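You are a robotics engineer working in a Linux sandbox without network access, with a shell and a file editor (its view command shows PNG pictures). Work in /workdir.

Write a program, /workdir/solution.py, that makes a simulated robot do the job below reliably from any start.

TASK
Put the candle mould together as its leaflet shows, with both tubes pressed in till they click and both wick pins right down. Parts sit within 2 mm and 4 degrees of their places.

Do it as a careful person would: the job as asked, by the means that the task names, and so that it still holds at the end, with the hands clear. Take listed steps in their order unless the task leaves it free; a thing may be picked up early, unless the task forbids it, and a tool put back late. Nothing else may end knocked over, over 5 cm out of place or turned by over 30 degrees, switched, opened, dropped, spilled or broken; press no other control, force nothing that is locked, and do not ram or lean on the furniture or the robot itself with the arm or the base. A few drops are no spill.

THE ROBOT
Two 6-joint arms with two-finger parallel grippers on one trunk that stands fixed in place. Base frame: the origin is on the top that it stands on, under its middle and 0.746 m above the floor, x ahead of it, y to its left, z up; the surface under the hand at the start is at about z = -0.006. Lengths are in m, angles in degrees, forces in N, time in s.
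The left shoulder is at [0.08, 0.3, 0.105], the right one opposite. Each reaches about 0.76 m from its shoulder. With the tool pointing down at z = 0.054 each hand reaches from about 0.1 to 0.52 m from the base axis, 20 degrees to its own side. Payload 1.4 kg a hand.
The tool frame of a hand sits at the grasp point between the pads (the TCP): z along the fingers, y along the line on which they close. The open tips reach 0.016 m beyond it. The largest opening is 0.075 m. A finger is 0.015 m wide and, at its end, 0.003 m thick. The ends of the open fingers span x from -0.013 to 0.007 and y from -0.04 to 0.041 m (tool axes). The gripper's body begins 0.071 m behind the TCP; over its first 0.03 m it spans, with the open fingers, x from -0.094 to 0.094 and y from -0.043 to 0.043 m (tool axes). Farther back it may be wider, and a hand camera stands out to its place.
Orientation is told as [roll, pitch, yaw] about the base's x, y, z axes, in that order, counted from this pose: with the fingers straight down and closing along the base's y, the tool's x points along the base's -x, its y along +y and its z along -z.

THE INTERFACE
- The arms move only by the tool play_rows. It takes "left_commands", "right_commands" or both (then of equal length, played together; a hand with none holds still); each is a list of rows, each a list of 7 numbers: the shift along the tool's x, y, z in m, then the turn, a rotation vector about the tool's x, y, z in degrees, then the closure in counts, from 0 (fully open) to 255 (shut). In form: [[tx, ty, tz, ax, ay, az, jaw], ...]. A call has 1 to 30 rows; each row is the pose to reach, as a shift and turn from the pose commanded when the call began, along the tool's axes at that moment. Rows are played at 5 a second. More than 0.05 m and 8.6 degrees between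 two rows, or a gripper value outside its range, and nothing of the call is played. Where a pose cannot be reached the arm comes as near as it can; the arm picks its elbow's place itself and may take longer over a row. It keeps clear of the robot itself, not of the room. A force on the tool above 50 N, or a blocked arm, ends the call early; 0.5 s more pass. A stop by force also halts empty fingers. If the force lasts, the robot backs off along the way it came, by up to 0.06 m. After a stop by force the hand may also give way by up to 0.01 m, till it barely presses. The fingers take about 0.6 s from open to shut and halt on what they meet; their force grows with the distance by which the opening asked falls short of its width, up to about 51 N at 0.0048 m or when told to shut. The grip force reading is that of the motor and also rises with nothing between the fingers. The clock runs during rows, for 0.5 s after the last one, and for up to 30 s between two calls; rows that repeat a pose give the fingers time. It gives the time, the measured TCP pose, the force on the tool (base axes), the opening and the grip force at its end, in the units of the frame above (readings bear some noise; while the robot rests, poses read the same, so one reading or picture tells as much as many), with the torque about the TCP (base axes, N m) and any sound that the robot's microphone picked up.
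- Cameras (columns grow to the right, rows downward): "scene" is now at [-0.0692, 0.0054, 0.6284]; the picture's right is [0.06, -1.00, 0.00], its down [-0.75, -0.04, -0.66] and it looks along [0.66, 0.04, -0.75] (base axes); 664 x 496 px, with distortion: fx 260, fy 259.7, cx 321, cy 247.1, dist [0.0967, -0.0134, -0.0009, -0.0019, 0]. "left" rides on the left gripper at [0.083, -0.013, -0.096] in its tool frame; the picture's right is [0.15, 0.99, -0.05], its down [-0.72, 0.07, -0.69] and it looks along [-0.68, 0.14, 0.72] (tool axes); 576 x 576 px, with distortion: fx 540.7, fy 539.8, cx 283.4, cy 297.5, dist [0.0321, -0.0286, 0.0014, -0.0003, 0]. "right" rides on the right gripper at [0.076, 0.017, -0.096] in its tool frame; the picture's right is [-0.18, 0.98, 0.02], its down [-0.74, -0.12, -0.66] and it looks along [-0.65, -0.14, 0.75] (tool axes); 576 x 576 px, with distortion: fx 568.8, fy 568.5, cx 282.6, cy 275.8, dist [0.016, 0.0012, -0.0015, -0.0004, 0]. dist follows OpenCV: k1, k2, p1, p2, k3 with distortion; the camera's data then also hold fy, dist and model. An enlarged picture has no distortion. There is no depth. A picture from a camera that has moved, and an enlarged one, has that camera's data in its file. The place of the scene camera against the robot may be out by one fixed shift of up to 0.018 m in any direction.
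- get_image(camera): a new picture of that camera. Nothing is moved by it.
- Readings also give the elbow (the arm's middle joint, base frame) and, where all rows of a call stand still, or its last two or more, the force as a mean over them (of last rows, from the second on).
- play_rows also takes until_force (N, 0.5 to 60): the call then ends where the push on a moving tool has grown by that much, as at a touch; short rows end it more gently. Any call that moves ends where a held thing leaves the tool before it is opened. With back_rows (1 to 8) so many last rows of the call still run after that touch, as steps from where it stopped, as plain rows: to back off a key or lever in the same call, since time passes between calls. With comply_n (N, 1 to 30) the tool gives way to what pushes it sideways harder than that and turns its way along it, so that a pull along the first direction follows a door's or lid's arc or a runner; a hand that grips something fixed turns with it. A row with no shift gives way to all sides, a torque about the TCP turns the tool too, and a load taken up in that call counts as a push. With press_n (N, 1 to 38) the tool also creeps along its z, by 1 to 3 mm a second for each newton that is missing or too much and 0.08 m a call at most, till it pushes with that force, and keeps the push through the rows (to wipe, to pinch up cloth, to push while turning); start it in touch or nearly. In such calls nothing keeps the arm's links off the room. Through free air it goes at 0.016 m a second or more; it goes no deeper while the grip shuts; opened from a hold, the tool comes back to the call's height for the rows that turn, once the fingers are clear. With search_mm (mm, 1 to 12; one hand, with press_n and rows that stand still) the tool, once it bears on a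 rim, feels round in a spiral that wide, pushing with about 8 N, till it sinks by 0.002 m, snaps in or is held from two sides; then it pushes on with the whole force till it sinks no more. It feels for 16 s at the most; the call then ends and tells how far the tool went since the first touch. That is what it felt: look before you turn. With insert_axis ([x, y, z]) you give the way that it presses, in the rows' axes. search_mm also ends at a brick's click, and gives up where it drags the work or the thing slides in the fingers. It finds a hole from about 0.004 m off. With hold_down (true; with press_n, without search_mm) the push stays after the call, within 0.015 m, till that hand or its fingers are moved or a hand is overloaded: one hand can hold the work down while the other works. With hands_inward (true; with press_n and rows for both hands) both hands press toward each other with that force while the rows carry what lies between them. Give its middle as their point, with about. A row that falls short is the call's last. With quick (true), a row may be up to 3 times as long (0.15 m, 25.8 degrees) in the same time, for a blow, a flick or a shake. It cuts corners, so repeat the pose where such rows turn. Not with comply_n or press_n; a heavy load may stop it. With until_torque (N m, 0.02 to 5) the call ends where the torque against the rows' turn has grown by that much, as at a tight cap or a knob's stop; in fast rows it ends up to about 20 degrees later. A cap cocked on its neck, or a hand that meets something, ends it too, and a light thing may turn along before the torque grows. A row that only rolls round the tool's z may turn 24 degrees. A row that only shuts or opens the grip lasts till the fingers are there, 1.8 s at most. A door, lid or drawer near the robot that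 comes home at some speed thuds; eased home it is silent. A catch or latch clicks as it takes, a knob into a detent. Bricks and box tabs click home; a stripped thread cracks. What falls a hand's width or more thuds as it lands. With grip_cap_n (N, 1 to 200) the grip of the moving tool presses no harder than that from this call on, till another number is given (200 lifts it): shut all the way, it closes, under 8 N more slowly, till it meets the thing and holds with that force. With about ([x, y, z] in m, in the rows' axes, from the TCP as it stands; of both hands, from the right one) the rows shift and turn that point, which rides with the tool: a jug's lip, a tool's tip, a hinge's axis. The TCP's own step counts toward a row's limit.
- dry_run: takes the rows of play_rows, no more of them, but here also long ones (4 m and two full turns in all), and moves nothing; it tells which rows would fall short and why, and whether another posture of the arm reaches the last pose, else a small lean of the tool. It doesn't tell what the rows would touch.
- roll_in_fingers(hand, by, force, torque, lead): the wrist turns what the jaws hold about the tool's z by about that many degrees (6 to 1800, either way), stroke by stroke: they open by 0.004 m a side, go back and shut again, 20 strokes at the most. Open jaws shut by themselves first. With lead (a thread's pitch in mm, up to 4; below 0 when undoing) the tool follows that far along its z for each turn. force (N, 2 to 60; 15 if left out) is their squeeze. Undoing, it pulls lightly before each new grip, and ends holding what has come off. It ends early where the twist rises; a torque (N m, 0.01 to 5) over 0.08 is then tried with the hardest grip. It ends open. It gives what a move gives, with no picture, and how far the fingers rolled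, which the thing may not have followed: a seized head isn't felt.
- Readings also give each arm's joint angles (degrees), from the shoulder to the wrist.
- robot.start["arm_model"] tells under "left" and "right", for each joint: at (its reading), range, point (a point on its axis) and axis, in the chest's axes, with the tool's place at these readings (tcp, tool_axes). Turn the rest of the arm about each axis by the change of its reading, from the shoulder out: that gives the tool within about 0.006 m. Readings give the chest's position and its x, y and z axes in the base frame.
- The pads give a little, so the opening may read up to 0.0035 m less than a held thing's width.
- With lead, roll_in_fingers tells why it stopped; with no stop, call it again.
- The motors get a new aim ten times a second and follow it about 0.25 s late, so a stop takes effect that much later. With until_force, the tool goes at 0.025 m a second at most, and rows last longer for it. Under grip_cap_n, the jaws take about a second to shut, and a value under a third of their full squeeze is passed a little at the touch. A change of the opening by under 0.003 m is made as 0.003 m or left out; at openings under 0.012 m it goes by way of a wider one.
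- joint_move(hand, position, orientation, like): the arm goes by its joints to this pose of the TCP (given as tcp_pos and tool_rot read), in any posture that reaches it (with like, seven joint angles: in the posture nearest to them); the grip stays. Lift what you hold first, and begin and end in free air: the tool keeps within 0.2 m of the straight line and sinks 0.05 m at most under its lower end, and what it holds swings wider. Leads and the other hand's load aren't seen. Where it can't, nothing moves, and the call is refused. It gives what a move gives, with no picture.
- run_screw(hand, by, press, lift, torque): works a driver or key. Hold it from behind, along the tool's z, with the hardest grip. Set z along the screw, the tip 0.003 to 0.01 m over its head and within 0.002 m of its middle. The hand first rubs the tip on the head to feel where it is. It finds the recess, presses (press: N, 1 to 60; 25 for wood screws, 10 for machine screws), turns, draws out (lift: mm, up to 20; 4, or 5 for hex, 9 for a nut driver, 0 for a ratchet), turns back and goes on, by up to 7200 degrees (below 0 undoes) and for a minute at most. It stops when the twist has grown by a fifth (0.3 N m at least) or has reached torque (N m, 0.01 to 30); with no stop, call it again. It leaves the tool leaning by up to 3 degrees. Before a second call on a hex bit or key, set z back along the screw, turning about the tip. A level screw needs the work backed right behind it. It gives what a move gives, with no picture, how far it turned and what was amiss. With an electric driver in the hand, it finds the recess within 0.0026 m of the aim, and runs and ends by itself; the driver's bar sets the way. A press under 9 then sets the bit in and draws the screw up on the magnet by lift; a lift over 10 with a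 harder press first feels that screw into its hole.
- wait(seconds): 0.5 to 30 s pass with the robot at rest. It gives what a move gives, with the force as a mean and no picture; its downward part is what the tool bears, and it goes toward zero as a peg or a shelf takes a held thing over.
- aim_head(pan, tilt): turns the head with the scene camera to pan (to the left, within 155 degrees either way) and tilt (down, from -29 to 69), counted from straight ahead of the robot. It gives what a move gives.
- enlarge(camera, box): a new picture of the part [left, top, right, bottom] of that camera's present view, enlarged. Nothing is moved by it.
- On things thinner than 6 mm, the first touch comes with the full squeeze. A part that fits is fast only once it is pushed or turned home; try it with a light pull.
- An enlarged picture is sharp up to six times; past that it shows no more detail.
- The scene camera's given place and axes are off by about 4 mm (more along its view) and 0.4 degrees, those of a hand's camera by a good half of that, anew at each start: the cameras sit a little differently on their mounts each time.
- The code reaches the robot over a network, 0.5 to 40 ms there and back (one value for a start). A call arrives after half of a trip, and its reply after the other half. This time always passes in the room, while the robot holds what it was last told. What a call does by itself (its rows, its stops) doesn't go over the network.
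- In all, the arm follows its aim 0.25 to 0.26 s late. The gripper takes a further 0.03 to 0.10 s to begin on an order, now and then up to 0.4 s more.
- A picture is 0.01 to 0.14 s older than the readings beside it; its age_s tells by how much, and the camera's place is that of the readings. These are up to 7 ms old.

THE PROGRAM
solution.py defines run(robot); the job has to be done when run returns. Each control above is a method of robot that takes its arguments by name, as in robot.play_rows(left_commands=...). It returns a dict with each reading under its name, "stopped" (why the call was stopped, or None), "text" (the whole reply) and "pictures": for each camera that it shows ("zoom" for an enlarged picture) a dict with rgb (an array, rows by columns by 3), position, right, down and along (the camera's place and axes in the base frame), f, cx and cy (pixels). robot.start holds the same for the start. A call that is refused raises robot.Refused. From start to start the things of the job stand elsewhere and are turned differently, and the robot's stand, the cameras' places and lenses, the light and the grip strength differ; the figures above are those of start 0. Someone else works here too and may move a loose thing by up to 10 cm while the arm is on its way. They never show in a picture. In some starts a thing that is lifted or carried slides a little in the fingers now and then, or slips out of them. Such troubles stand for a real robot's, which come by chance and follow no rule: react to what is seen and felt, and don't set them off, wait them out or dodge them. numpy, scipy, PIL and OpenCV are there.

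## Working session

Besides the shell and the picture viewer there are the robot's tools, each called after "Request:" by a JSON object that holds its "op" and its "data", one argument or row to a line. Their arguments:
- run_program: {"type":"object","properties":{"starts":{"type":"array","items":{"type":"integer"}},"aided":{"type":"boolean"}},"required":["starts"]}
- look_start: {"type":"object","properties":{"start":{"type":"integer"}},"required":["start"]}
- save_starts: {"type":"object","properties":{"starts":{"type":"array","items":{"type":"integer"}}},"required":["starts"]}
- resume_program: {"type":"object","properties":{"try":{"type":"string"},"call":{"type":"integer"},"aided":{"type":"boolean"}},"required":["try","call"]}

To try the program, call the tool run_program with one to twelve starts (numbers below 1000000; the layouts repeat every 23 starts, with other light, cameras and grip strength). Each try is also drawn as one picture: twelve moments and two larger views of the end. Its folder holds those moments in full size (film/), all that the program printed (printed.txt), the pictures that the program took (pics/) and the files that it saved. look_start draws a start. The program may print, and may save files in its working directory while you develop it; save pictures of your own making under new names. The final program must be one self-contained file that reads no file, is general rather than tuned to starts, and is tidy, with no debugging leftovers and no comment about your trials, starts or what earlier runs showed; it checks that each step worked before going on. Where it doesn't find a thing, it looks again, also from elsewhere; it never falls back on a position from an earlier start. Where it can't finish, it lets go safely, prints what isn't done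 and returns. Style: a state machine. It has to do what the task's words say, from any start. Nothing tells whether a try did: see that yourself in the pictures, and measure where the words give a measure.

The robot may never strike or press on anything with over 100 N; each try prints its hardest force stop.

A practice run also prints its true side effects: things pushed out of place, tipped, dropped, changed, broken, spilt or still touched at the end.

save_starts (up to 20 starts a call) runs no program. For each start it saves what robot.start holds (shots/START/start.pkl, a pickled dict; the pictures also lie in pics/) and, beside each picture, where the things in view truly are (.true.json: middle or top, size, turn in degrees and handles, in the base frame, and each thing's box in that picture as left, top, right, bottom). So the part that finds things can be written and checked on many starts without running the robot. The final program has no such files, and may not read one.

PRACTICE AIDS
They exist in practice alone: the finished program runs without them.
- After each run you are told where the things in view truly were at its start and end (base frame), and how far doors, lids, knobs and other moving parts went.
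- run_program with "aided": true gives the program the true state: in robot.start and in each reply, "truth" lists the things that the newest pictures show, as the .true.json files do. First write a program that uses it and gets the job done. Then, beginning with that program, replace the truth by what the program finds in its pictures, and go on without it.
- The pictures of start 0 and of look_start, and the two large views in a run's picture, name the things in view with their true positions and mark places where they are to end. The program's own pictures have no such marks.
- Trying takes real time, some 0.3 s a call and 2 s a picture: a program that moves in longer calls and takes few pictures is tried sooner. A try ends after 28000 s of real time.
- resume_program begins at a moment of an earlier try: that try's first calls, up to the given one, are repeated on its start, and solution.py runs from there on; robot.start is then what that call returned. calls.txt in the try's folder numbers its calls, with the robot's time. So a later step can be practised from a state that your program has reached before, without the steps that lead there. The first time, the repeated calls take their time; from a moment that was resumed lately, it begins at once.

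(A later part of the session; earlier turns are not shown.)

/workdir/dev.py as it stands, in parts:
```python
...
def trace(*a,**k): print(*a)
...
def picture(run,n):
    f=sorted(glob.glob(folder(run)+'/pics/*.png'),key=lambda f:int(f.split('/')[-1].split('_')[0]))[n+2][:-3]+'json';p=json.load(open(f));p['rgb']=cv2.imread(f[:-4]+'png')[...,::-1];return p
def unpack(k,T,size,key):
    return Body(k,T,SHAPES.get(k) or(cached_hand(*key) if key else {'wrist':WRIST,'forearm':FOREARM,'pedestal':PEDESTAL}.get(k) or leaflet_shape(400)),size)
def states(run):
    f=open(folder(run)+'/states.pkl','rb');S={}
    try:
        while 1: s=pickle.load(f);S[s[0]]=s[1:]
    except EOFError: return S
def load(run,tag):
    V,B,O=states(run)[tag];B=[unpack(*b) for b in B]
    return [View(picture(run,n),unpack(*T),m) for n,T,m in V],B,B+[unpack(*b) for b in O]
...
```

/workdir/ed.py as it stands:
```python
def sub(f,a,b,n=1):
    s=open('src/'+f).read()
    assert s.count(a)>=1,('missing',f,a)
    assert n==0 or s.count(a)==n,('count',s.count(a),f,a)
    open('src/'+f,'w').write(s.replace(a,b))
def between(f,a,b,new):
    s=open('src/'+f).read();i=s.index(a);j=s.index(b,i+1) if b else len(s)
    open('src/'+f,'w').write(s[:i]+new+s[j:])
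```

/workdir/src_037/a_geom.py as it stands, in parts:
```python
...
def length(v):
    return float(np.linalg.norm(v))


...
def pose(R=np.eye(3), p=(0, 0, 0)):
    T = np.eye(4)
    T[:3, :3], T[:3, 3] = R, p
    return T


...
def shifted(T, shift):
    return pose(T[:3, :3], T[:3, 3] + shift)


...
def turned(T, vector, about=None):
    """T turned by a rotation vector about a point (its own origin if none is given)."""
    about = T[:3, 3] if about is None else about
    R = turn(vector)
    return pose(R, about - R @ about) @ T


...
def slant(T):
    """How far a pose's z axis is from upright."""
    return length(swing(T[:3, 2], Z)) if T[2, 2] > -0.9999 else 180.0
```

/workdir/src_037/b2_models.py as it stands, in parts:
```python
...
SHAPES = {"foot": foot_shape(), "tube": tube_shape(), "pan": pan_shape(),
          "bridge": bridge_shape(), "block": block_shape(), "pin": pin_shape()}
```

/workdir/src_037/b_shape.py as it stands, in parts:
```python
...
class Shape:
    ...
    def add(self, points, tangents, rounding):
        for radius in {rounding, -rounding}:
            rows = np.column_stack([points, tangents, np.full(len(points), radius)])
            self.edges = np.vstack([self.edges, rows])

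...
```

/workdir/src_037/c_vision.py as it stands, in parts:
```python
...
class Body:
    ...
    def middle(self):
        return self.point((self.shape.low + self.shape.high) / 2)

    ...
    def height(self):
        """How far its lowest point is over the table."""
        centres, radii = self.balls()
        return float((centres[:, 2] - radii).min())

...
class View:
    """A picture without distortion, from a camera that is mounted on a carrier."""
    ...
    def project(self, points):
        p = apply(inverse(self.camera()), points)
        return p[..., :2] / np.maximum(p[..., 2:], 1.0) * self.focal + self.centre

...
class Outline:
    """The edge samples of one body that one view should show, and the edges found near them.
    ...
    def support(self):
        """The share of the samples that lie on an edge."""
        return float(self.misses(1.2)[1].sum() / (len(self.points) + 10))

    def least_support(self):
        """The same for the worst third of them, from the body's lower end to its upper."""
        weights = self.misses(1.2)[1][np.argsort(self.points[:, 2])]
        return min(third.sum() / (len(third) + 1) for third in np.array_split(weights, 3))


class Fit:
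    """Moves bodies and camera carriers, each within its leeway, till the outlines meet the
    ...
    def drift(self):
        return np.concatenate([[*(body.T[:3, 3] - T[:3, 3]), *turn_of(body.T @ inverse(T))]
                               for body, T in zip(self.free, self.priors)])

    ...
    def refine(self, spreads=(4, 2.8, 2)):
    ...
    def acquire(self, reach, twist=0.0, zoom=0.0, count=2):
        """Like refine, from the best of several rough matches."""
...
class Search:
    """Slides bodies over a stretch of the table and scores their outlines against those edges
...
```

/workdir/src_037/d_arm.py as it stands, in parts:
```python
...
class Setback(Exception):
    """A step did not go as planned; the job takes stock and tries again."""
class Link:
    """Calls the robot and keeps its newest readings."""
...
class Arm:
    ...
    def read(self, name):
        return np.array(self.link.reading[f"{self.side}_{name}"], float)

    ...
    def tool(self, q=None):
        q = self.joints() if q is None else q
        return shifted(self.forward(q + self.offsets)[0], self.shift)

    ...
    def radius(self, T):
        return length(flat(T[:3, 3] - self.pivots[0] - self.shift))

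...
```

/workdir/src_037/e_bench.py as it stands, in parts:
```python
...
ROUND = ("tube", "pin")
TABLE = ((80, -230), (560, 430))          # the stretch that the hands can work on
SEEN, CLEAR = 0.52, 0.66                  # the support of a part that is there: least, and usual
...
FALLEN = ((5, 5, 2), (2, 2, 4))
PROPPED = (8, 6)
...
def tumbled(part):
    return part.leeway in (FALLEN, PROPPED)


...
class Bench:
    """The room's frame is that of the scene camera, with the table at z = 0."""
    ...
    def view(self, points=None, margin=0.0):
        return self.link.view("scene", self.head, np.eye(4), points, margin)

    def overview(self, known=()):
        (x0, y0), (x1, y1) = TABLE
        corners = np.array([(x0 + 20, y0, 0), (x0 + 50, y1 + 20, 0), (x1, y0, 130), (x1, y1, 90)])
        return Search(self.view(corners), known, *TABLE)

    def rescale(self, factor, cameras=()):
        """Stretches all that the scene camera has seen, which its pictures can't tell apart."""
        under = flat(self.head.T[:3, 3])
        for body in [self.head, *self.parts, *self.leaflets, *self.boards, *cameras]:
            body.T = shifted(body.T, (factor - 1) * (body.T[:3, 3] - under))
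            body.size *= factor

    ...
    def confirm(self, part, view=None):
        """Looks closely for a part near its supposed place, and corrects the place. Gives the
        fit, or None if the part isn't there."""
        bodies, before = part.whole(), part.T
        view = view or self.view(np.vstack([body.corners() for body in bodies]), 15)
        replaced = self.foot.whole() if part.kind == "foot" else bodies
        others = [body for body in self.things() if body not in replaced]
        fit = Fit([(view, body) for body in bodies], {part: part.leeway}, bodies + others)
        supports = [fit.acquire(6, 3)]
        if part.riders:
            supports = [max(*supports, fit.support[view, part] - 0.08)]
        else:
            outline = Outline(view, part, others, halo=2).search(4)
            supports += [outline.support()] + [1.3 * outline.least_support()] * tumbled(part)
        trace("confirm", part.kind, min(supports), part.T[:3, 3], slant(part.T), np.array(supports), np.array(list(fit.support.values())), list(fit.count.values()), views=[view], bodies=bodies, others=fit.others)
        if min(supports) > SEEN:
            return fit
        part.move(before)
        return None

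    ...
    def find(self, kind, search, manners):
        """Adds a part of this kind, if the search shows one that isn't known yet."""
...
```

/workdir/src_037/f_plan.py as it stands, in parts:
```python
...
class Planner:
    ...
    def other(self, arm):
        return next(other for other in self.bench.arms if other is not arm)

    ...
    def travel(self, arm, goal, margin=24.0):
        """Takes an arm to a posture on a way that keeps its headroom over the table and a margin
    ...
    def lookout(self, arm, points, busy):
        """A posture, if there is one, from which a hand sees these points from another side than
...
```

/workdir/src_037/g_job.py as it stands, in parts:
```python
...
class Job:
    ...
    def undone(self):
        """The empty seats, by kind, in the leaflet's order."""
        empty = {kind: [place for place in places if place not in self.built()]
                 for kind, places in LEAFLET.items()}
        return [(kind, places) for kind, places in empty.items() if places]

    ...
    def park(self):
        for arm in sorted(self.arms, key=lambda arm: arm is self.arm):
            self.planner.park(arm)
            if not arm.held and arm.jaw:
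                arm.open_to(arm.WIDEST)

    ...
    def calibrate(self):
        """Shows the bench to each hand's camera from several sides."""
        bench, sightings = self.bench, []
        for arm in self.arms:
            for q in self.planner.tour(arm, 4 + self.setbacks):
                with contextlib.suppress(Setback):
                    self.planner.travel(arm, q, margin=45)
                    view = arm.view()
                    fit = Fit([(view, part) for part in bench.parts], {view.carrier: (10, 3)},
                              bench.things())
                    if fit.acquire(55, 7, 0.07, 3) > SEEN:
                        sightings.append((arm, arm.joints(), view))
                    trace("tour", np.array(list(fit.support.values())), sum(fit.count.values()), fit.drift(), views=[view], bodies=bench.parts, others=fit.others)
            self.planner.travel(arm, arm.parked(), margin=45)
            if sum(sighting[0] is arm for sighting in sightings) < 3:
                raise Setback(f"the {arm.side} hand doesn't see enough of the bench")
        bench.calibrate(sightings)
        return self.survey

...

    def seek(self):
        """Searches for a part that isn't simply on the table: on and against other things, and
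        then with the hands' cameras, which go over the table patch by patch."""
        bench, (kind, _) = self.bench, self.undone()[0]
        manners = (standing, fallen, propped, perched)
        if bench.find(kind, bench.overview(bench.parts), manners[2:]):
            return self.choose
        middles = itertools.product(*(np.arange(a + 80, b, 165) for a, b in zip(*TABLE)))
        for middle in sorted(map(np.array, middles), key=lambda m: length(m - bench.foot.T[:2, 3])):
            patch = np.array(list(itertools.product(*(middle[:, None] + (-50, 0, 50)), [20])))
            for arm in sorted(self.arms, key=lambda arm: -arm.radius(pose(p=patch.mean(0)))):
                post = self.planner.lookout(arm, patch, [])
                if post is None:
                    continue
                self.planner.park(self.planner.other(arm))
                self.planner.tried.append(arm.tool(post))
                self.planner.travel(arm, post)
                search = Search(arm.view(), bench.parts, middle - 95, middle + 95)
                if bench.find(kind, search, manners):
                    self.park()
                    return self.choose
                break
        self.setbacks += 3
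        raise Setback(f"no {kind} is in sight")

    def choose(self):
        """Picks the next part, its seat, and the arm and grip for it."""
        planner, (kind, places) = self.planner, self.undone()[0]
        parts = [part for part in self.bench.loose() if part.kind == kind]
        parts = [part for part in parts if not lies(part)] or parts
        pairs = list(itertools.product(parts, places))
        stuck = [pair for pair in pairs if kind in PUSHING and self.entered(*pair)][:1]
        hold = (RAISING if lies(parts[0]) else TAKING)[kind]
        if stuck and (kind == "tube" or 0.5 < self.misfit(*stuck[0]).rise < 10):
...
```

```bash
cd /workdir && cat src/c_vision.py
```

```text
# --------------------------------------------------------------------------
# Vision: fitting the models' edges to pictures
# --------------------------------------------------------------------------

class Body:
    """Something with a pose: a part, a hand, or the head (which has no shape)."""

    def __init__(self, kind, T, shape=None, size=1.0, leeway=None):
        self.kind, self.T, self.shape, self.size = kind, T, shape, size
        self.leeway = leeway    # how freely it can lie where it was found; see Fit
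        self.riders = []

    def at(self, T):
        """A copy in another pose."""
        twin = copy.copy(self)
        twin.riders = [copy.copy(rider) for rider in self.riders]
        twin.move(T)
        return twin

    def whole(self):
        return [self] + self.riders

    def move(self, T):
        """Takes this pose, and the parts that are built onto it go along."""
        for rider in self.riders:
            rider.T = T @ np.linalg.inv(self.T) @ rider.T
        self.T = T

    def point(self, p):
        return apply(self.T, np.multiply(p, self.size))

    def middle(self):
        return self.point((self.shape.low + self.shape.high) / 2)

    def corners(self):
        return self.point(list(itertools.product(*zip(self.shape.low, self.shape.high))))

    def distance(self, points):
        return self.shape.distance(apply(inverse(self.T), points) / self.size) * self.size

    def balls(self):
        centres, radii = self.shape.balls
        return self.point(centres), radii * self.size

    def height(self):
        """How far its lowest point is over the table."""
        centres, radii = self.balls()
        return float((centres[:, 2] - radii).min())

    def gap(self, other):
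        """About how far it is from another body."""
        a, b = self.corners(), other.corners()
        rough = length(np.maximum(np.maximum(a.min(0) - b.max(0), b.min(0) - a.max(0)), 0))
        if rough > 40:
            return rough
        return float(min((body.distance(centres) - radii).min() for body, (centres, radii)
                         in ((self, other.balls()), (other, self.balls()))))

    def hides(self, points, eye):
        """For each point, whether this body lies between it and the eye."""
        start = apply(inverse(self.T), points) / self.size
        ray = apply(inverse(self.T), eye) / self.size - start
        way = unit(ray) + 1e-9
        ends = np.array([self.shape.low - start, self.shape.high - start]) / way
        near = np.maximum(ends.min(0).max(1), 0)
        far = np.minimum(ends.max(0).min(1), np.linalg.norm(ray, axis=1) - 25)
        hidden = far > near
        if hidden.any():
            steps = near[hidden, None] + (far - near)[hidden, None] * np.linspace(0, 1, 40) ** 1.5
            samples = start[hidden, None] + steps[..., None] * way[hidden, None]
            hidden[hidden] = self.shape.distance(samples).min(1) < -0.15
        return hidden


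def camera_pose(picture):
    axes = np.column_stack([picture["right"], picture["down"], picture["along"]])
    return pose(Rotation.from_matrix(axes).as_matrix(), np.multiply(picture["position"], 1000))


class View:
    """A picture without distortion, from a camera that is mounted on a carrier."""

    def __init__(self, picture, carrier, mount):
        self.carrier, self.mount = carrier, mount
        self.focal = np.array([picture["f"], picture.get("fy", picture["f"])])
        self.centre = np.array([picture["cx"], picture["cy"]])
        self.rgb = np.ascontiguousarray(picture["rgb"])
        if "dist" in picture:
            K = np.vstack([np.column_stack([np.diag(self.focal), self.centre]), Z])
            maps = cv2.initUndistortRectifyMap(K, np.array(picture["dist"], float), None, K,
                                               self.rgb.shape[1::-1], cv2.CV_32FC1)
            self.rgb = cv2.remap(self.rgb, *maps, cv2.INTER_CUBIC, borderMode=cv2.BORDER_REPLICATE)
        self.extent = np.array(self.rgb.shape[1::-1])
        self.tone = np.log(cv2.GaussianBlur(self.rgb.astype(np.float32), (0, 0), 0.8) + 60)
        self.slopes = [cv2.Scharr(self.tone, -1, 1 - i, i) / 32 for i in (0, 1)]

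    def camera(self):
        return self.carrier.T @ self.mount

    def project(self, points):
        p = apply(inverse(self.camera()), points)
        return p[..., :2] / np.maximum(p[..., 2:], 1.0) * self.focal + self.centre

    def inside(self, pixels, border=4):
        return ((pixels > border) & (pixels < self.extent - 1 - border)).all(-1)

    def shows(self, colour, points):
        """For each point, whether the picture has this colour there."""
        rgb = sample(np.exp(self.tone) - 60, self.project(points)) / 255
        hsv = cv2.cvtColor(rgb.reshape(1, -1, 3).clip(0, 1), cv2.COLOR_RGB2HSV).reshape(rgb.shape)
        hsv[..., 0] = (hsv[..., 0] + 90) % 360 - 90
        low, high = np.transpose(colour)
        return ((hsv >= low) & (hsv <= high)).all(-1)

    def edge_field(self, shrink):
        """Edge strength times the cosine and the sine of twice the edge's direction."""
        gx, gy = self.slopes
        tensor = np.dstack([(gx * gx - gy * gy).sum(2), 2 * (gx * gy).sum(2)])
        tensor = cv2.GaussianBlur(tensor, (0, 0), 0.8)
        energy = np.linalg.norm(tensor, axis=2, keepdims=True)
        field = cv2.GaussianBlur(tensor / (energy + 0.03 ** 2), (0, 0), 0.7 * shrink)
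        return field[::shrink, ::shrink]


def correlate(field, pixels, normals, n):
    """How well an outline (as complex numbers) meets an edge field at each shift up to n."""
    cells = np.rint(np.column_stack([pixels.real, pixels.imag])).astype(int)
    low, span = cells.min(0), np.ptp(cells, axis=0) + 1
    doubled = normals ** 2 / len(cells)
    stamp = np.zeros((*span[::-1], 2), np.float32)
    np.add.at(stamp, tuple((cells - low).T[::-1]), np.column_stack([doubled.real, doubled.imag]))
    window = cv2.warpAffine(field, np.column_stack([np.eye(2), n - low]), (span + 2 * n).tolist())
    return cv2.matchTemplate(window, stamp, cv2.TM_CCORR)


def peaks(scores, count):
    """The highest local maxima of a map, as (score, row, column)."""
    scores = scores.astype(np.float32)
    rows, columns = np.nonzero(scores >= cv2.dilate(scores, np.ones((7, 7))))
    order = np.argsort(-scores[rows, columns])[:count]
    return [(float(scores[r, c]), r, c) for r, c in zip(rows[order], columns[order])]


def level_grid(low, high, cell):
    """Points on one level, in rows of equal x."""
    axes = [np.arange(a, b, cell) for a, b in zip(low, high)]
    return np.stack(np.meshgrid(*axes, low[2], indexing="ij"), -1)[:, :, 0]


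def sample(image, pixels):
    grid = pixels.reshape(len(pixels), -1, 2).astype(np.float32)
    values = cv2.remap(image, grid, None, cv2.INTER_LINEAR)
    return values.reshape(*pixels.shape[:-1], -1)


class Outline:
    """The edge samples of one body that one view should show, and the edges found near them.
    Samples within a halo (mm) of what stands in front of the body are left out."""

    def __init__(self, view, body, others=(), border=4, halo=0):
        self.view, self.body = view, body
        eye = view.camera()[:3, 3]
        edges = body.shape.edges
        sight = edges[:, :3] - apply(inverse(body.T), eye) / body.size
        across = np.cross(edges[:, 3:6], unit(sight))
        points = edges[:, :3] + unit(across) * edges[:, 6:]
        keep = np.linalg.norm(across, axis=1) > 0.2
        keep &= view.inside(view.project(body.point(points)), border)
        others = [view.carrier if b.kind == view.carrier.kind else b for b in others]
        for other in [body] + [b for b in others if b is not body]:
            for shift in {0} if other is body else {-halo, halo}:
                if keep.any():
                    probes = points[keep] + shift * unit(across[keep])
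                    keep[keep] = ~other.hides(body.point(probes), eye)
        self.points, self.tangents = points[keep], edges[keep, 3:6]
        self.pixels = self.now()
        ahead = view.project(body.point(self.points + 0.1 * self.tangents))
        self.along = unit(ahead - self.pixels)
        self.normals = self.along[:, ::-1] * (1, -1)
        self.offsets = self.strengths = np.zeros((len(self.points), 1))

    def now(self):
        return self.view.project(self.body.point(self.points))

    def search(self, reach):
        """Notes the clearest edges within reach pixels of each sample, along its normal."""
        if not len(self.points):
            return self
        steps = np.arange(-reach - 1, reach + 2.0)
        grid = (self.pixels[:, None, None] + steps[:, None, None] * self.normals[:, None, None]
                + np.linspace(-2.4, 2.4, 5)[:, None] * self.along[:, None, None])
        gx, gy = (sample(slope, grid).mean(2) for slope in self.view.slopes)
        across, along = (np.linalg.norm(gx * d[:, :1, None] + gy * d[:, 1:, None], axis=2)
                         for d in (self.normals, self.along))
        before, here, after = across[:, :-2], across[:, 1:-1], across[:, 2:]
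        clear = np.maximum(here - 1.5 * along[:, 1:-1], 0) * ((here > before) & (here >= after))
        offsets = steps[1:-1] + (after - before) / np.maximum(2 * (2 * here - before - after), 1e-6)
        best = np.argsort(-clear, axis=1)[:, :6]
        clear = np.take_along_axis(clear, best, 1)
        self.offsets = np.where(clear > 0, np.take_along_axis(offsets, best, 1), 0)
        self.strengths = clear ** 2 / (clear ** 2 + 0.012 ** 2)
        return self

    def drawn_by(self, offsets):
        """A copy whose samples each have one edge, this far along their normals."""
        drawn = copy.copy(self)
        drawn.offsets, drawn.strengths = offsets[:, None], np.ones((len(offsets), 1))
        return drawn

    def misses(self, spread):
        """How far each sample is from its likeliest edge, and the weight of that match."""
        moved = ((self.now() - self.pixels) * self.normals).sum(1)
        miss = self.offsets - moved[:, None]
        weight = self.strengths * np.exp(-0.5 * (miss / spread) ** 2)
        rows, best = np.arange(len(miss)), weight.argmax(1)
        return miss[rows, best], weight[rows, best]

    def pull(self):
        """The samples in the room, and how each one's pixel follows it along its normal."""
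        points, camera = self.body.point(self.points), self.view.camera()
        p = apply(inverse(camera), points)
        n = self.normals * self.view.focal / p[:, 2:]
        return points, np.column_stack([n, -(n * p[:, :2]).sum(1) / p[:, 2]]) @ camera[:3, :3].T

    def support(self):
        """The share of the samples that lie on an edge."""
        return float(self.misses(1.2)[1].sum() / (len(self.points) + 10))

    def least_support(self):
        """The same for the worst third of them, from the body's lower end to its upper."""
        weights = self.misses(1.2)[1][np.argsort(self.points[:, 2])]
        return min(third.sum() / (len(third) + 1) for third in np.array_split(weights, 3))


class Fit:
    """Moves bodies and camera carriers, each within its leeway, till the outlines meet the
    pictures' edges. A leeway is the likely error in shift and in turn, in the room's axes."""

    def __init__(self, pairs, leeways, others=()):
        self.pairs, self.others = pairs, others
        self.free, self.support, self.count = list(leeways), {}, {}
        self.priors = [body.T for body in self.free]
        spreads = [np.broadcast_to(s, 3) for pair in leeways.values() for s in pair]
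        self.stiffness = 1 / np.concatenate(spreads) ** 2

    def drift(self):
        return np.concatenate([[*(body.T[:3, 3] - T[:3, 3]), *turn_of(body.T @ inverse(T))]
                               for body, T in zip(self.free, self.priors)])

    def step(self, outlines, spread):
        H, g = np.diag(self.stiffness), -self.stiffness * self.drift()
        for outline in outlines:
            miss, weight = outline.misses(spread)
            points, pull = outline.pull()
            J = np.zeros((len(points), len(g)))
            for i, body in enumerate(self.free):
                sign = (outline.body in [body] + body.riders) - (body is outline.view.carrier)
                if not sign:
                    continue
                lever = np.radians(np.cross(points - body.T[:3, 3], pull))
                J[:, 6 * i:6 * i + 6] = sign * np.hstack([pull, lever])
            weight = weight / (1.5 * min(spread, 6)) ** 2
            H, g = H + J.T * weight @ J, g + J.T @ (weight * miss)
        for body, d in zip(self.free, np.linalg.solve(H, g).reshape(-1, 6)):
            body.move(shifted(turned(body.T, d[3:]), d[:3]))

    def outlines(self, border=4):
        return [Outline(view, body, self.others, border) for view, body in self.pairs]

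    def refine(self, spreads=(4, 2.8, 2)):
        for stage in (spreads, (1.5, 1.1, 0.9)):
            outlines = [o.search(int(2.5 * stage[0] + 1)) for o in self.outlines()]
            for spread in np.repeat(stage, 3):
                self.step(outlines, spread)
        self.support = {(o.view, o.body): o.support() for o in outlines}
        self.count = {(o.view, o.body): len(o.points) for o in outlines}
        return np.average(list(self.support.values()), weights=np.add(list(self.count.values()), 1))

    def absent(self):
        """The bodies that should be in plain view, but whose edges aren't there."""
        return [body for view, body in self.pairs
                if self.count[view, body] > 50 and self.support[view, body] < 0.3]

    def guesses(self, view, reach, twist, zoom, count):
        """Slides (by up to reach mm), twists and zooms a view's outlines as one over its
        picture, and gives them drawn to each of the best places."""
        bodies = [body for v, body in self.pairs if v is view]
        depth = np.mean([length(body.middle() - view.camera()[:3, 3]) for body in bodies])
        reach = reach * view.focal[0] / max(depth, 120)
        outlines = [Outline(view, body, self.others, -reach / 2) for body in bodies]
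        pixels = np.vstack([o.pixels for o in outlines]) @ (1, 1j)
        if len(pixels) < 10:
            return []
        normals = np.vstack([o.normals for o in outlines]) @ (1, 1j)
        shrink = 3 if reach > 45 else 2
        n, field = int(reach / shrink) + 1, view.edge_field(shrink)
        middle, found = pixels.mean(), []
        stride = 2.2 * shrink / np.abs(pixels - middle).max()
        grids = [np.arange(-round(r / stride), round(r / stride) + 1) * stride
                 for r in (zoom, np.radians(twist))]
        squares = np.linspace(-1, 1, 2 * n + 1) ** 2
        for grow, angle in itertools.product(*grids):
            moved = middle + (pixels - middle) * np.exp(grow + 1j * angle)
            scores = correlate(field, moved / shrink, normals * np.exp(1j * angle), n)
            scores -= 0.02 * (squares[:, None] + squares)
            found += [(score, moved + complex(column - n, row - n) * shrink)
                      for score, row, column in peaks(scores, count)]
        taken = []
        for _, moved in sorted(found, key=lambda f: -f[0]):
            if len(taken) < count and all(np.abs(moved - t).mean() > 3 * shrink for t in taken):
                taken.append(moved)
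        cuts = np.cumsum([len(o.points) for o in outlines])
        wanted = [np.split(((moved - pixels) * normals.conj()).real, cuts) for moved in taken]
        return [[o.drawn_by(offsets) for o, offsets in zip(outlines, parts)] for parts in wanted]

    def acquire(self, reach, twist=0.0, zoom=0.0, count=2):
        """Like refine, from the best of several rough matches."""
        views = dict.fromkeys(view for view, _ in self.pairs)
        guesses = [self.guesses(view, reach, twist, zoom, count) for view in views]
        trials = [[]] + sum(guesses, [])
        trials += [a[0] + b[0] for a, b in itertools.combinations(filter(None, guesses), 2)]
        start, results = [body.T for body in self.free], []
        for outlines in trials:
            self.place(start)
            for _ in range(4):
                self.step(outlines, 1000)
            score = self.refine() - 0.001 * (self.stiffness * self.drift() ** 2).sum()
            results.append((score, [body.T for body in self.free]))
        self.place(max(results, key=lambda result: result[0])[1])
        return self.refine((1.5,))

    def place(self, poses):
        for body, T in zip(self.free, poses):
            body.move(T)


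class Search:
    """Slides bodies over a stretch of the table and scores their outlines against those edges
    in a picture that don't belong to known bodies."""

    CELL, STOREY, RIM = 2.0, 10.0, 66
    DIRECTIONS = np.array([heading(angle) for angle in range(0, 180, 15)] + [Z])

    def __init__(self, view, known, low, high):
        self.view, self.field = view, view.edge_field(1)
        for body in known:
            radius = int(2.5 * view.focal[0] / length(body.middle() - view.camera()[:3, 3])) + 1
            for pixel in Outline(view, body, known).pixels.round().astype(int).tolist():
                cv2.circle(self.field, pixel, radius, (0, 0), -1)
        self.anchor = np.append(np.add(low, high) / 2, 0)
        rim = self.RIM * self.CELL
        self.grid = level_grid((*np.subtract(low, rim), 0), np.add(high, rim), self.CELL)
        self.storeys, self.tints = {}, {}

    def storey(self, level):
        """For each direction, how clearly an edge runs that way at each place on a level."""
        if level not in self.storeys:
            points = self.grid + Z * level * self.STOREY
            pixels = self.view.project(points)
            field = (sample(self.field, pixels) @ (1, -1j)).astype(np.complex64)
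            steps = np.dstack([(self.view.project(points + axis) - pixels) @ (1, 1j)
                               for axis in (X, Y, Z)])
            doubled = (steps @ self.DIRECTIONS.T).astype(np.complex64) ** 2
            maps = np.maximum(-(field[..., None] * doubled).real / (np.abs(doubled) + 1e-9), 0)
            maps = cv2.blur(cv2.dilate(maps, np.ones((2, 2))), (2, 2), anchor=(0, 0))
            self.storeys[level] = np.ascontiguousarray(np.moveaxis(maps, 2, 0))
        return self.storeys[level]

    def tint(self, colour, height):
        if (colour, height) not in self.tints:
            self.tints[colour, height] = self.view.shows(colour, self.grid + Z * height)
        return self.tints[colour, height]

    def window(self, point):
        """The part of a map that a point of a body passes over."""
        first = np.rint(point[:2] / self.CELL).clip(-self.RIM, self.RIM).astype(int) + self.RIM
        return tuple(slice(i, i + n - 2 * self.RIM) for i, n in zip(first, self.grid.shape))

    def scores(self, body):
        whole = body.at(shifted(body.T, self.anchor)).whole()
        outlines = [Outline(self.view, part, whole, -1e4) for part in whole]
        samples = np.vstack([np.hstack([o.body.point(o.points) - self.anchor,
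                                        o.tangents @ o.body.T[:3, :3].T]) for o in outlines])
        points, tangents = np.hsplit(samples[::max(1, len(samples) // 120)], 2)
        eye = self.view.camera()[:3, 3] - self.anchor
        levels = np.rint(points[:, 2:] / self.STOREY)
        points += (eye - points) * (levels * self.STOREY - points[:, 2:]) / (eye - points)[:, 2:]
        ways = np.abs(tangents @ self.DIRECTIONS.T).argmax(1)
        total = sum(self.storey(level)[way][self.window(point)]
                    for level, way, point in zip(levels.ravel(), ways, points))
        spots = body.point(np.multiply(body.shape.spot, [(1, 1, 1), (-1, -1, 1)]))
        tint = np.any([self.tint(body.shape.colour, round(spot[2]))[self.window(spot)]
                       for spot in spots], axis=0)
        return total / len(points) * (0.6 + 0.4 * tint)

    def best(self, bodies):
        """Places for any of these bodies, which are given at the origin; the likeliest first."""
        found = [(score, body, self.grid[i + self.RIM, j + self.RIM])
                 for body in bodies for score, i, j in peaks(self.scores(body), 40)]
        taken = []
        for _, body, place in sorted(found, key=lambda f: -f[0])[:600]:
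            body = body.at(shifted(body.T, place))
            if all(length(body.middle() - middle) > 6 for middle in taken):
                taken.append(body.middle())
                yield body
```

```bash
cd /workdir && cat t_prop.py; sed -n 1,200p dev.py | cut -c1-220
```

```text
# python3 t_prop.py RUN TAG KIND [manners]: redo find() on the overview just before confirm TAG
exec(open('dev.py').read().split('if __name__')[0])
run,tag,kind=sys.argv[1],int(sys.argv[2]),sys.argv[3]
V,B,O=states(run)[tag];n,car,m=V[0];O=[unpack(*b) for b in O]
hand=car[0]!='head'
view=View(picture(run,n-(not hand)),unpack(*car),m)
b=Bench(None,[]);b.head=view.carrier if not hand else None;b.parts=[o for o in O if o.kind in KIT];b.things=lambda:O
b.view=lambda *a:view
ims=[]
def trace(*a,views=(),bodies=(),others=()):
    print(*a);ims.append(draw(views[0],bodies,others,text='%.2f'%a[2],crop=True))
t=time.time()
c=B[0][1][:2,3]
s=Search(view,b.parts,*((c-95,c+95) if hand else TABLE))
print(b.find(kind,s,[globals()[x] for x in sys.argv[4:]] or (propped,perched)),time.time()-t)
sheet(ims[:6],'v/a.jpg',3,520,460)
# offline helpers: load(run, tag) -> views, bodies, others ; python3 dev.py RUN tag [tag...] draws v/a.jpg
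import glob,json,sys,pickle,time,os
for f in['a_geom','b_shape','b2_models','c_vision','d_arm']+[os.path.basename(g)[:-3] for g in sorted(glob.glob('src/[efg]_*.py'))]+['dev_draw']: exec(compile(open(f'src/{f}.py').read(),f'src/{f}.py','exec'))
np.set_printoptions(precision=2,suppress=True,linewidth=200,legacy='1.25')
def trace(*a,**k): print(*a)
def folder(run): return sorted(glob.glob(f'runs/*{run}'))[-1]
def picture(run,n):
    f=sorted(glob.glob(folder(run)+'/pics/*.png'),key=lambda f:int(f.split('/')[-1].split('_')[0]))[n+2][:-3]+'json';p=json.load(open(f));p['rgb']=cv2.imread(f[:-4]+'png')[...,::-1];return p
def unpack(k,T,size,key):
    return Body(k,T,SHAPES.get(k) or(cached_hand(*key) if key else {'wrist':WRIST,'forearm':FOREARM,'pedestal':PEDESTAL}.get(k) or leaflet_shape(400)),size)
def states(run):
    f=open(folder(run)+'/states.pkl','rb');S={}
    try:
        while 1: s=pickle.load(f);S[s[0]]=s[1:]
    except EOFError: return S
def load(run,tag):
    V,B,O=states(run)[tag];B=[unpack(*b) for b in B]
    return [View(picture(run,n),unpack(*T),m) for n,T,m in V],B,B+[unpack(*b) for b in O]
if __name__=='__main__':
    ims=[]
    for t in sys.argv[2:]:
        V,B,O=load(sys.argv[1],int(t.rstrip('fp')));ims+=[draw(v,B[-1:] if t[-1]=='p' else B,O,text=t,crop=t[-1]!='f') for v in V]
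    sheet(ims,'v/a.jpg',min(3,len(ims)),520,460)
```

```bash
cd /workdir && cat > t_share.py <<'E'
exec(open('dev.py').read().split('if __name__')[0])
import re
for d in sorted(glob.glob('runs/03[57]*')+glob.glob('runs/02[2]*')):
    L=open(d+'/trace.txt').read().split('\n');S=None;last={}
    for i,l in enumerate(L):
        w=l.split()
        if len(w)<4:continue
        if w[2]=='==' and w[3] in('survey',):last={}
        if w[2]=='confirm' and float(w[4])>0.52 and float(w[4])>last.get(w[3],(0,))[0]: last[w[3]]=(float(w[4]),int(w[-1].strip('<>')))
        if w[2]=='chosen' and w[3].strip('_!') in last:
            sup,tag=last[w[3].strip('_!')];S=S or states(d[5:]);V,B,O=S[tag];b=unpack(*B[0])
            if slant(b.T)<7 and b.T[2,3]<9:continue
            v,B,O=load(d[5:],tag);b=B[0]
            n=len(Outline(v[0],b,O[1:],halo=2).points);m=len(Outline(v[0],b,[],-1e4).points)
            o=Outline(v[0],b,O[1:],halo=2)
            ok=[x.split()[3] for x in L[i:i+14] if ' sight ' in x][:1]
            print(d[5:],tag,b.kind,V[0][1][0][:5],sup,b.middle().round(),'sl%d h%d'%(slant(b.T),b.height()),n,'%.2f'%(n/m),ok)
E
python3 t_share.py
```

```text
022_start3 213 pin right 0.57 [105. 271.   5.] sl86 h0 195 1.00 []
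022_start6 171 pin right 0.78 [350.  93.   5.] sl87 h0 207 1.00 ['0.86']
035_start1 288 pan right 0.68 [336. 203.  52.] sl34 h7 209 0.79 ['0.12']
035_start1 441 pan right 0.56 [446.  24. 136.] sl17 h105 247 0.76 ['0.30']
035_start13 114 bridge head 0.89 [248.  50. 115.] sl9 h93 328 1.00 ['0.84']
035_start13 224 pin right 0.77 [139. 127.   4.] sl87 h-1 207 1.00 ['0.64']
035_start13 240 pin head 0.62 [408. 232.   4.] sl87 h-1 215 1.00 ['0.72']
035_start2 82 pan head 0.87 [277. 173.  19.] sl16 h0 525 0.96 ['0.82']
035_start2 153 bridge right 0.75 [185.  21. 123.] sl168 h98 98 0.91 ['0.46']
035_start2 232 bridge right 0.69 [354.  63. 137.] sl22 h97 79 0.87 ['0.33']
035_start2 307 bridge right 0.58 [351.  63. 122.] sl93 h96 189 1.00 ['0.15']
035_start2 359 bridge right 0.61 [211. 107. 109.] sl1 h98 41 0.35 ['0.28']
035_start5 116 bridge head 0.78 [114. -20.   9.] sl89 h0 435 1.00 ['0.84']
035_start5 127 bridge head 0.77 [114. -20.   9.] sl90 h1 436 1.00 ['0.86']
035_start5 137 bridge head 0.77 [114. -20.   9.] sl90 h0 436 1.00 ['0.75']
035_start5 150 bridge head 0.77 [506. 196.   8.] sl89 h0 440 1.00 ['0.87']
035_start5 174 bridge head 0.76 [390. 186.   9.] sl90 h0 411 1.00 ['0.85']
035_start5 195 bridge head 0.83 [397. 163.   9.] sl90 h0 346 0.94 ['0.85']
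035_start5 206 bridge head 0.81 [397. 163.  10.] sl90 h1 346 0.94 ['0.86']
035_start7 182 pin right 0.55 [390.  55.   5.] sl85 h0 166 0.80 ['0.23']
035_start7 211 pin right 0.69 [400.  87.   7.] sl84 h1 173 0.82 ['0.09']
035_start8 141 bridge head 0.88 [253.   1. 108.] sl5 h91 327 0.95 ['0.88']
035_start8 153 bridge head 0.88 [252.   1. 108.] sl5 h91 327 0.95 ['0.80']
035_start8 293 pin head 0.73 [248.  -0.  80.] sl1 h17 77 0.40 ['0.75']
035_start8 320 pin head 0.75 [247.   0.  79.] sl2 h15 78 0.40 ['0.72']
035_start8 352 pin head 0.72 [248.   0.  79.] sl1 h15 78 0.40 ['0.80']
035_start8 374 pin head 0.72 [247.   0.  78.] sl2 h15 78 0.40 ['0.76']
037_start336 161 bridge right 0.63 [216.  91. 113.] sl90 h89 48 0.52 ['0.37']
037_start336 207 bridge right 0.77 [430.  60.  39.] sl92 h4 70 0.53 ['0.47']
037_start336 410 bridge right 0.83 [427.  77.   9.] sl91 h0 114 0.30 ['0.14']
037_start336 455 bridge right 0.61 [276. -35.  49.] sl83 h18 366 0.96 ['0.31']
037_start336 515 bridge right 0.74 [277.  87. 123.] sl94 h89 76 0.80 ['0.22']
037_start336 596 bridge right 0.72 [225. -57. 109.] sl90 h88 75 0.82 ['0.19']
037_start343 109 pin head 0.8 [348.  66.  66.] sl7 h6 158 0.79 ['0.82']
```

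```bash
cd /workdir && cat > t_cal.py <<'E'
exec(open('dev.py').read().split('if __name__')[0])
print({k:len(s.edges) for k,s in SHAPES.items()})
for tag,d in ((14,[-3.18,-16.83,-3.06,-4.89,0.78,-1.69]),(15,[8.31,-8.94,-11.36,-7.56,0.32,-0.96])):
  for reach,twist in((55,7),(75,7),(75,9),(95,9)):
    V,B,O=load('037_start340',tag);v=V[0];d=np.array(d)
    v.carrier.T=turned(shifted(v.carrier.T,-d[:3]),-d[3:]);t=time.time()
    f=Fit([(v,b) for b in B],{v.carrier:(10,3)},O);print(tag,reach,twist,round(f.acquire(reach,twist,0.07,3),2),f.drift(),round(time.time()-t,1))
E
OMP_NUM_THREADS=1 python3 t_cal.py; grep calibrated runs/037*/trace.txt | cut -c5-230; grep -m2 "enlarge" runs/037_start336/texts.txt
```

```text
{'foot': 888, 'tube': 294, 'pan': 792, 'bridge': 596, 'block': 632, 'pin': 312}
14 55 7 0.31 [ -3.19 -16.82  -3.06  -4.89   0.78  -1.69] 1.5
14 75 7 0.31 [ -3.17 -16.83  -3.06  -4.89   0.78  -1.69] 1.6
14 75 9 0.31 [ -3.17 -16.83  -3.06  -4.89   0.78  -1.69] 1.6
14 95 9 0.31 [ -3.17 -16.88  -2.91  -4.9    0.81  -1.71] 1.7
15 55 7 0.33 [  8.37  -8.9  -11.4   -7.56   0.33  -0.96] 1.5
15 75 7 0.33 [  8.36  -8.79 -11.33  -7.57   0.33  -0.96] 1.7
15 75 9 0.33 [  8.36  -8.79 -11.33  -7.57   0.33  -0.96] 1.8
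15 95 9 0.33 [  8.37  -8.73 -11.3   -7.59   0.33  -0.96] 1.9
/037_start336/trace.txt:  44  174 calibrated 0.93 [[[-0.73 -0.13  0.76  0.73  0.21  0.12] [-5.5  -7.28 -0.18]] [[-0.06 -0.26  0.69  0.88  0.56  0.81] [-3.53 -3.07  0.84]]] rms [0.47 0.41 0.9  0.14 0.12 0.15]
/037_start337/trace.txt:  44  181 calibrated 0.93 [[[-0.   -0.12 -0.07  1.52  2.36  2.4 ] [ 4.81 -5.87  4.61]] [[-0.14  0.24 -0.03  1.35  0.76 -5.07] [4.7  2.69 4.5 ]]] rms [0.32 0.37 0.81 0.11 0.09 0.23]
/037_start338/trace.txt:  45  145 calibrated 1.00 [[[-0.97  0.48  0.17  0.69 -2.36  1.55] [7.37 3.41 3.48]] [[-0.42  0.13 -0.35 -4.34  1.01 -1.4 ] [-19.63   2.59   5.03]]] rms [0.5  0.48 0.7  0.16 0.11 0.12]
/037_start339/trace.txt:  45  173 calibrated 0.94 [[[-0.1   0.11 -0.04 -2.03  0.84 -1.36] [-18.86   2.34   6.18]] [[-0.83  0.35 -0.2  -2.96 -2.62  0.56] [-25.33  -1.17   6.55]]] rms [0.32 0.3  0.67 0.25 0.14 0.16]
/037_start340/trace.txt:  85  299 calibrated 0.95 [[[ 0.27 -0.16 -0.14 -1.64  0.23 -5.95] [ -6.3  -11.53   3.59]] [[-1.15  0.55  0.49  4.85  0.18 -4.29] [14.83 -2.63  3.2 ]]] rms [0.45 0.33 0.53 0.18 0.14 0.09]
/037_start341/trace.txt:  45  139 calibrated 1.01 [[[-0.75 -0.03  0.77  1.16 -3.13 -2.45] [ 4.63 -2.47  0.37]] [[-1.35  1.26  0.21  3.23 -2.03  0.44] [ 7.31 -9.27  3.19]]] rms [0.18 0.32 0.89 0.21 0.11 0.15]
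/037_start342/trace.txt:  47  189 calibrated 0.92 [[[-0.54 -0.18  0.61 -0.59 -1.6  -1.44] [-5.19  4.64  1.21]] [[ 0.01  0.21  0.22  1.61  2.47 -2.79] [ 0.22 10.14 -0.88]]] rms [0.39 0.33 0.96 0.12 0.11 0.2 ]
/037_start343/trace.txt:  44  181 calibrated 0.99 [[[ 0.58 -0.51 -0.04 -1.01  1.58  0.21] [-6.34  4.15  3.65]] [[-0.37  0.7  -0.    3.91  1.6  -3.59] [8.65 8.54 3.22]]] rms [0.52 0.2  0.44 0.1  0.11 0.11]
/037_start344/trace.txt:  45  147 calibrated 1.02 [[[-0.03 -0.39  0.22  1.61  0.35  1.28] [-1.35 10.    3.01]] [[-0.23  0.4  -0.04 -0.56  0.16 -2.01] [-11.63  10.25   5.8 ]]] rms [0.3  0.27 0.99 0.16 0.1  0.19]
/037_start345/trace.txt:  44  141 calibrated 0.94 [[[-0.04 -0.11 -0.19 -1.61  1.32 -1.28] [-6.8  -5.54  4.12]] [[-0.73  0.41 -0.08 -3.96 -0.9  -0.77] [-16.58  -2.81   6.2 ]]] rms [0.44 0.32 0.94 0.19 0.13 0.14]
/037_start346/trace.txt:  45  161 calibrated 1.06 [[[-0.36 -0.37  0.36 -0.05  1.48  0.86] [-7.44  2.69  3.4 ]] [[-0.81  0.97  0.34  3.16 -1.35  1.67] [5.12 2.2  3.99]]] rms [0.27 0.34 0.44 0.19 0.17 0.17]
/037_start347/trace.txt:  44  134 calibrated 1.03 [[[ 0.35  0.12 -0.39  0.85  0.17  0.3 ] [5.45 4.99 0.8 ]] [[ 0.05 -0.06  0.24  1.29  1.88  0.78] [5.78 5.27 2.6 ]]] rms [0.31 0.45 0.37 0.1  0.13 0.14]
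#5 enlarge {'camera': 'scene', 'box': [192, 142, 498, 370]}
#6 enlarge {'camera': 'scene', 'box': [316, 227, 426, 310]}
```

```bash
cd /workdir && cat > t_cal.py <<'E'
exec(open('dev.py').read().split('if __name__')[0])
import re
bad=[];n=0
for d in sorted(glob.glob('runs/03[0-7]*')+glob.glob('runs/029*')):
    for l in open(d+'/trace.txt'):
        if ' tour ' in l:
            a=re.findall(r'\[(.*?)\]',l);s=np.array(a[0].split(),float);n+=1
            if np.sort(s)[-3]<0.66: bad.append((d[5:],int(l.split('<')[1][:3]),np.array(a[1].split(),float),s))
print(n,len(bad))
for run,tag,d,s in bad:
  o=[]
  for lee,twist,again in((10,7,0),(10,10,0),(20,7,0),(10,7,1),(20,10,1)):
    V,B,O=load(run,tag);v=V[0]
    v.carrier.T=turned(shifted(v.carrier.T,-d[:3]),-d[3:]);t=time.time()
    f=Fit([(v,b) for b in B],{v.carrier:(lee,3)},O);r=f.acquire(55,twist,0.07,3)
    if again: f.refine((16,11,8,5.5,4,2.8,2));r=f.acquire(15,2,0.03,2)
    o.append(round(r,2))
  print(run,tag,o,f.drift())
E
OMP_NUM_THREADS=1 python3 t_cal.py
```

```text
563 14
029_start306 14 [0.67, 0.67, 0.67, 0.67, 0.67] [  6.57 -10.54   0.85  -2.88   1.43   0.35]
030_start317 14 [0.35, 0.35, 0.35, 0.74, 0.74] [ 21.18 -20.82  -5.83  -6.63   1.09   2.57]
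030_start317 15 [0.34, 0.34, 0.34, 0.74, 0.74] [ 21.71 -23.31   0.73  -5.92   1.87   2.86]
030_start317 33 [0.4, 0.4, 0.4, 0.7, 0.7] [ 17.11 -18.9   -0.88  -4.53   2.81   2.87]
030_start317 34 [0.34, 0.34, 0.34, 0.74, 0.74] [ 21.85 -21.73  -7.23  -6.86   1.31   2.77]
032_start5 15 [0.53, 0.53, 0.53, 0.68, 0.68] [ 16.28 -18.54   9.74  -3.06   0.4   -1.05]
032_start5 16 [0.62, 0.62, 0.62, 0.62, 0.62] [ 10.83 -21.97  -0.74  -2.9    0.45  -1.22]
035_start5 15 [0.51, 0.51, 0.51, 0.66, 0.66] [ 14.78 -17.09   9.29  -2.95   0.26  -0.93]
035_start5 16 [0.62, 0.62, 0.62, 0.62, 0.62] [ 10.83 -21.73  -0.91  -2.81   0.4   -1.28]
037_start340 14 [0.31, 0.31, 0.31, 0.38, 0.38] [ -0.07 -29.29   4.49  -4.31  -2.12   0.73]
037_start340 15 [0.33, 0.33, 0.33, 0.74, 0.74] [ 24.66 -26.67  -8.1   -6.96   1.08   2.69]
037_start340 32 [0.33, 0.33, 0.35, 0.73, 0.72] [ 20.21 -24.22  -1.09  -4.65   2.68   2.8 ]
037_start340 33 [0.34, 0.34, 0.34, 0.74, 0.74] [ 23.36 -25.54  -8.21  -6.99   1.16   2.58]
037_start341 15 [0.45, 0.45, 0.45, 0.75, 0.75] [  4.85 -29.08  -9.75  -3.02   3.91  -0.17]
```

```bash
cd /workdir && python3 - <<'E'
s=open('t_cal.py').read()
s=s.replace("((10,7,0),(10,10,0),(20,7,0),(10,7,1),(20,10,1))","((10,7,1),(10,7,2),(10,7,3))").replace("    if again: f.refine((16,11,8,5.5,4,2.8,2));r=f.acquire(15,2,0.03,2)","""    if again==1: r=f.acquire(30,3,0.05,3)
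    if again==2: r=f.refine((16,11,8,5.5,4,2.8,2))
    if again==3: r=f.refine((12,12,8,8,5.5,4,2.8,2))""").replace(",o,f.drift())",",o)")
open('t_cal.py','w').write(s)
E
OMP_NUM_THREADS=1 python3 t_cal.py
```

```text
563 14
029_start306 14 [0.67, 0.67, 0.67]
030_start317 14 [0.73, 0.73, 0.73]
030_start317 15 [0.74, 0.73, 0.73]
030_start317 33 [0.7, 0.7, 0.7]
030_start317 34 [0.42, 0.73, 0.73]
032_start5 15 [0.68, 0.68, 0.68]
032_start5 16 [0.62, 0.62, 0.62]
035_start5 15 [0.66, 0.66, 0.66]
035_start5 16 [0.62, 0.62, 0.62]
037_start340 14 [0.38, 0.33, 0.33]
037_start340 15 [0.42, 0.74, 0.51]
037_start340 32 [0.72, 0.72, 0.72]
037_start340 33 [0.42, 0.74, 0.64]
037_start341 15 [0.75, 0.75, 0.6]
```

```bash
cd /workdir && python3 - <<'E'
from ed import *
sub('g_job.py','''                    if fit.acquire(55, 7, 0.07, 3) > SEEN:
''','''                    if (fit.acquire(55, 7, 0.07, 3) > CLEAR
                            or fit.refine((16, 11, 8, 5.5, 4, 2.8, 2)) > SEEN):
''')
between('g_job.py','    def seek(self):','    def choose(self):','''    def seek(self):
        """Searches for a part that isn't simply on the table: on and against other things, and
        then with the hands' cameras, patch by patch outward from where it was last."""
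        bench, (kind, _) = self.bench, self.undone()[0]
        if bench.find(kind, bench.overview(bench.parts), (propped, perched)):
            return self.choose
        last = (self.part if self.part and self.part.kind == kind else bench.foot).middle()
        middles = itertools.product(*(np.arange(a + 80, b, 165) for a, b in zip(*TABLE)))
        for middle in sorted(map(np.array, middles), key=lambda middle: length(middle - last[:2])):
            patch = np.array(list(itertools.product(*(middle[:, None] + (-50, 0, 50)), [20])))
            for arm in sorted(self.arms, key=lambda arm: -arm.radius(pose(p=patch.mean(0)))):
                post = self.planner.lookout(arm, patch, [])
                if post is None:
                    continue
                self.planner.park(self.planner.other(arm))
                self.planner.tried.append(arm.tool(post))
                self.planner.travel(arm, post)
                search = Search(arm.view(), bench.parts, middle - 95, middle + 95)
                if bench.find(kind, search, (standing, fallen, propped)):
                    self.park()
                    return self.choose
                break
        self.setbacks += 3
        raise Setback(f"no {kind} is in sight")

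''')
sub('e_bench.py','TABLE = ((80, -230), (560, 430))          #','TABLE = ((30, -240), (580, 430))          #')
sub('e_bench.py','''            outline = Outline(view, part, others, halo=2).search(4)
            supports += [outline.support()] + [1.3 * outline.least_support()] * tumbled(part)
''','''            outline = Outline(view, part, others, halo=2).search(4)
            supports.append(outline.support() - 0.2 * (part.leeway == PROPPED))
            if tumbled(part):
                shown = len(outline.points) / len(part.shape.edges)
                supports += [1.3 * outline.least_support(), 1.8 * shown]
''')
sub('e_bench.py','''        fit, or None if the part isn't there."""''','''        fit, or None if the part isn't there. A part that has tumbled must show more plainly,
        as one of its many poses may fit other edges by chance."""''')
E
cat > t_ov.py <<'E'
exec(open('dev.py').read().split('if __name__')[0])
run='037_start336';V,B,O=load(run,74)
class R:
    start=pickle.load(open('shots/14/start.pkl','rb'))
    Refused=KeyError
    def enlarge(s,**k):print(k);raise SystemExit
b=Bench(Link(R()),[]);b.head=V[0].carrier
p=picture(run,1);v=View(p,b.head,np.eye(4));im=v.rgb.copy()
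(x0,y0),(x1,y1)=TABLE
cv2.polylines(im,[v.project(np.array([(x0,y0,0),(x0,y1,0),(x1,y1,0),(x1,y0,0)])).astype(np.int32)],True,(255,0,0))
cv2.imwrite('v/a.jpg',im[...,::-1])
b.overview()
E
python3 t_ov.py
```

```text
{'camera': 'scene', 'box': [140, 122, 518, 404]}
```

View /workdir/v/a.jpg

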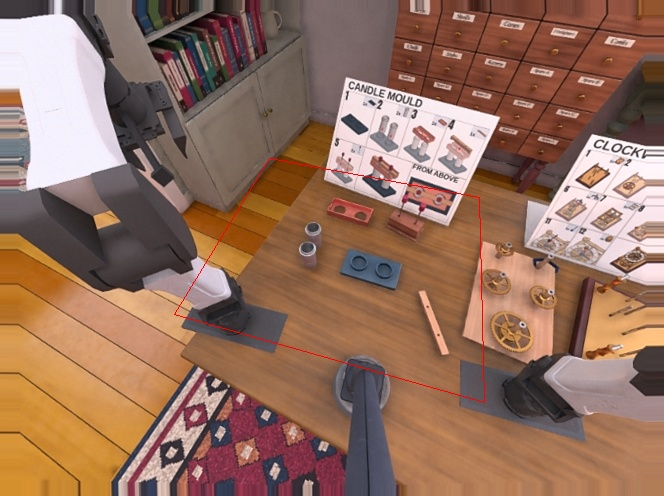

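```bash
cd /workdir && python3 - <<'E'
from ed import *
sub('e_bench.py','TABLE = ((30, -240), (580, 430))          #','TABLE = ((80, -230), (560, 430))          #')
between('e_bench.py','    def overview(self','    def rescale(','''    def overview(self, known=(), margin=0):
        (x0, y0), (x1, y1) = stretch = np.add(TABLE, [[-margin], [margin]])
        corners = np.array([(x0 + 20, y0, 0), (x0 + 50, y1 + 20, 0), (x1, y0, 130), (x1, y1, 90)])
        return Search(self.view(corners), known, *stretch)

''')
sub('g_job.py','''        """Searches for a part that isn't simply on the table: on and against other things, and
        then with the hands' cameras, patch by patch outward from where it was last."""
        bench, (kind, _) = self.bench, self.undone()[0]
        if bench.find(kind, bench.overview(bench.parts), (propped, perched)):
            return self.choose
''','''        """Searches for a lost part: farther out, on and against other things, and then with the
        hands' cameras, patch by patch outward from where it was last."""
        bench, (kind, _) = self.bench, self.undone()[0]
        for margin, manners in ((70, (standing, fallen)), (0, (propped, perched))):
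            if bench.find(kind, bench.overview(bench.parts, margin), manners):
                return self.choose
''')
E
cat > t_wide.py <<'E'
exec(open('dev.py').read().split('if __name__')[0])
# hand-view false positives must be gone, true ones must stay
for run,tag in(('037_start336',161),('037_start336',207),('037_start336',410),('037_start336',455),('037_start336',515),('037_start336',596),('035_start1',288),('035_start7',182),('035_start7',211),('022_start6',171),('035_start13',114),('035_start13',224),('035_start13',240),('035_start2',82),('035_start5',195),('035_start8',141)):
    V,B,O=load(run,tag);p=B[0];b=Bench(None,[]);b.things=lambda:O[1:]
    p.leeway=FALLEN if p.height()<2 and abs(slant(p.T)-88)<5 and p.middle()[2]<12 else PROPPED
    trace=lambda *a,**k:print(run,tag,a[1],a[5],end=' ')
    print(bool(b.confirm(p,V[0])))
E
OMP_NUM_THREADS=1 python3 t_wide.py
```

```text
037_start336 161 bridge [0.7  0.53 1.02 0.15] False
037_start336 207 bridge [0.77 0.57 0.91 0.21] False
037_start336 410 bridge [0.85 0.84 0.95 0.37] False
037_start336 455 bridge [0.71 0.52 0.58 1.1 ] True
037_start336 515 bridge [0.8  0.6  1.05 0.23] False
037_start336 596 bridge [0.72 0.53 0.83 0.23] False
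035_start1 288 pan [0.68 0.49 0.68 0.47] False
035_start7 182 pin [0.71 0.67 0.47 0.87] False
035_start7 211 pin [0.75 0.75 0.94 1.04] True
022_start6 171 pin [0.78 0.78 0.85 1.2 ] True
035_start13 114 bridge [0.89 0.69 1.09 0.99] True
035_start13 224 pin [0.77 0.77 1.01 1.19] True
035_start13 240 pin [0.64 0.61 0.66 1.25] True
035_start2 82 pan [0.87 0.67 1.1  1.19] True
035_start5 195 bridge [0.83 0.84 1.   1.04] True
035_start8 141 bridge [0.88 0.68 0.99 0.99] True
```

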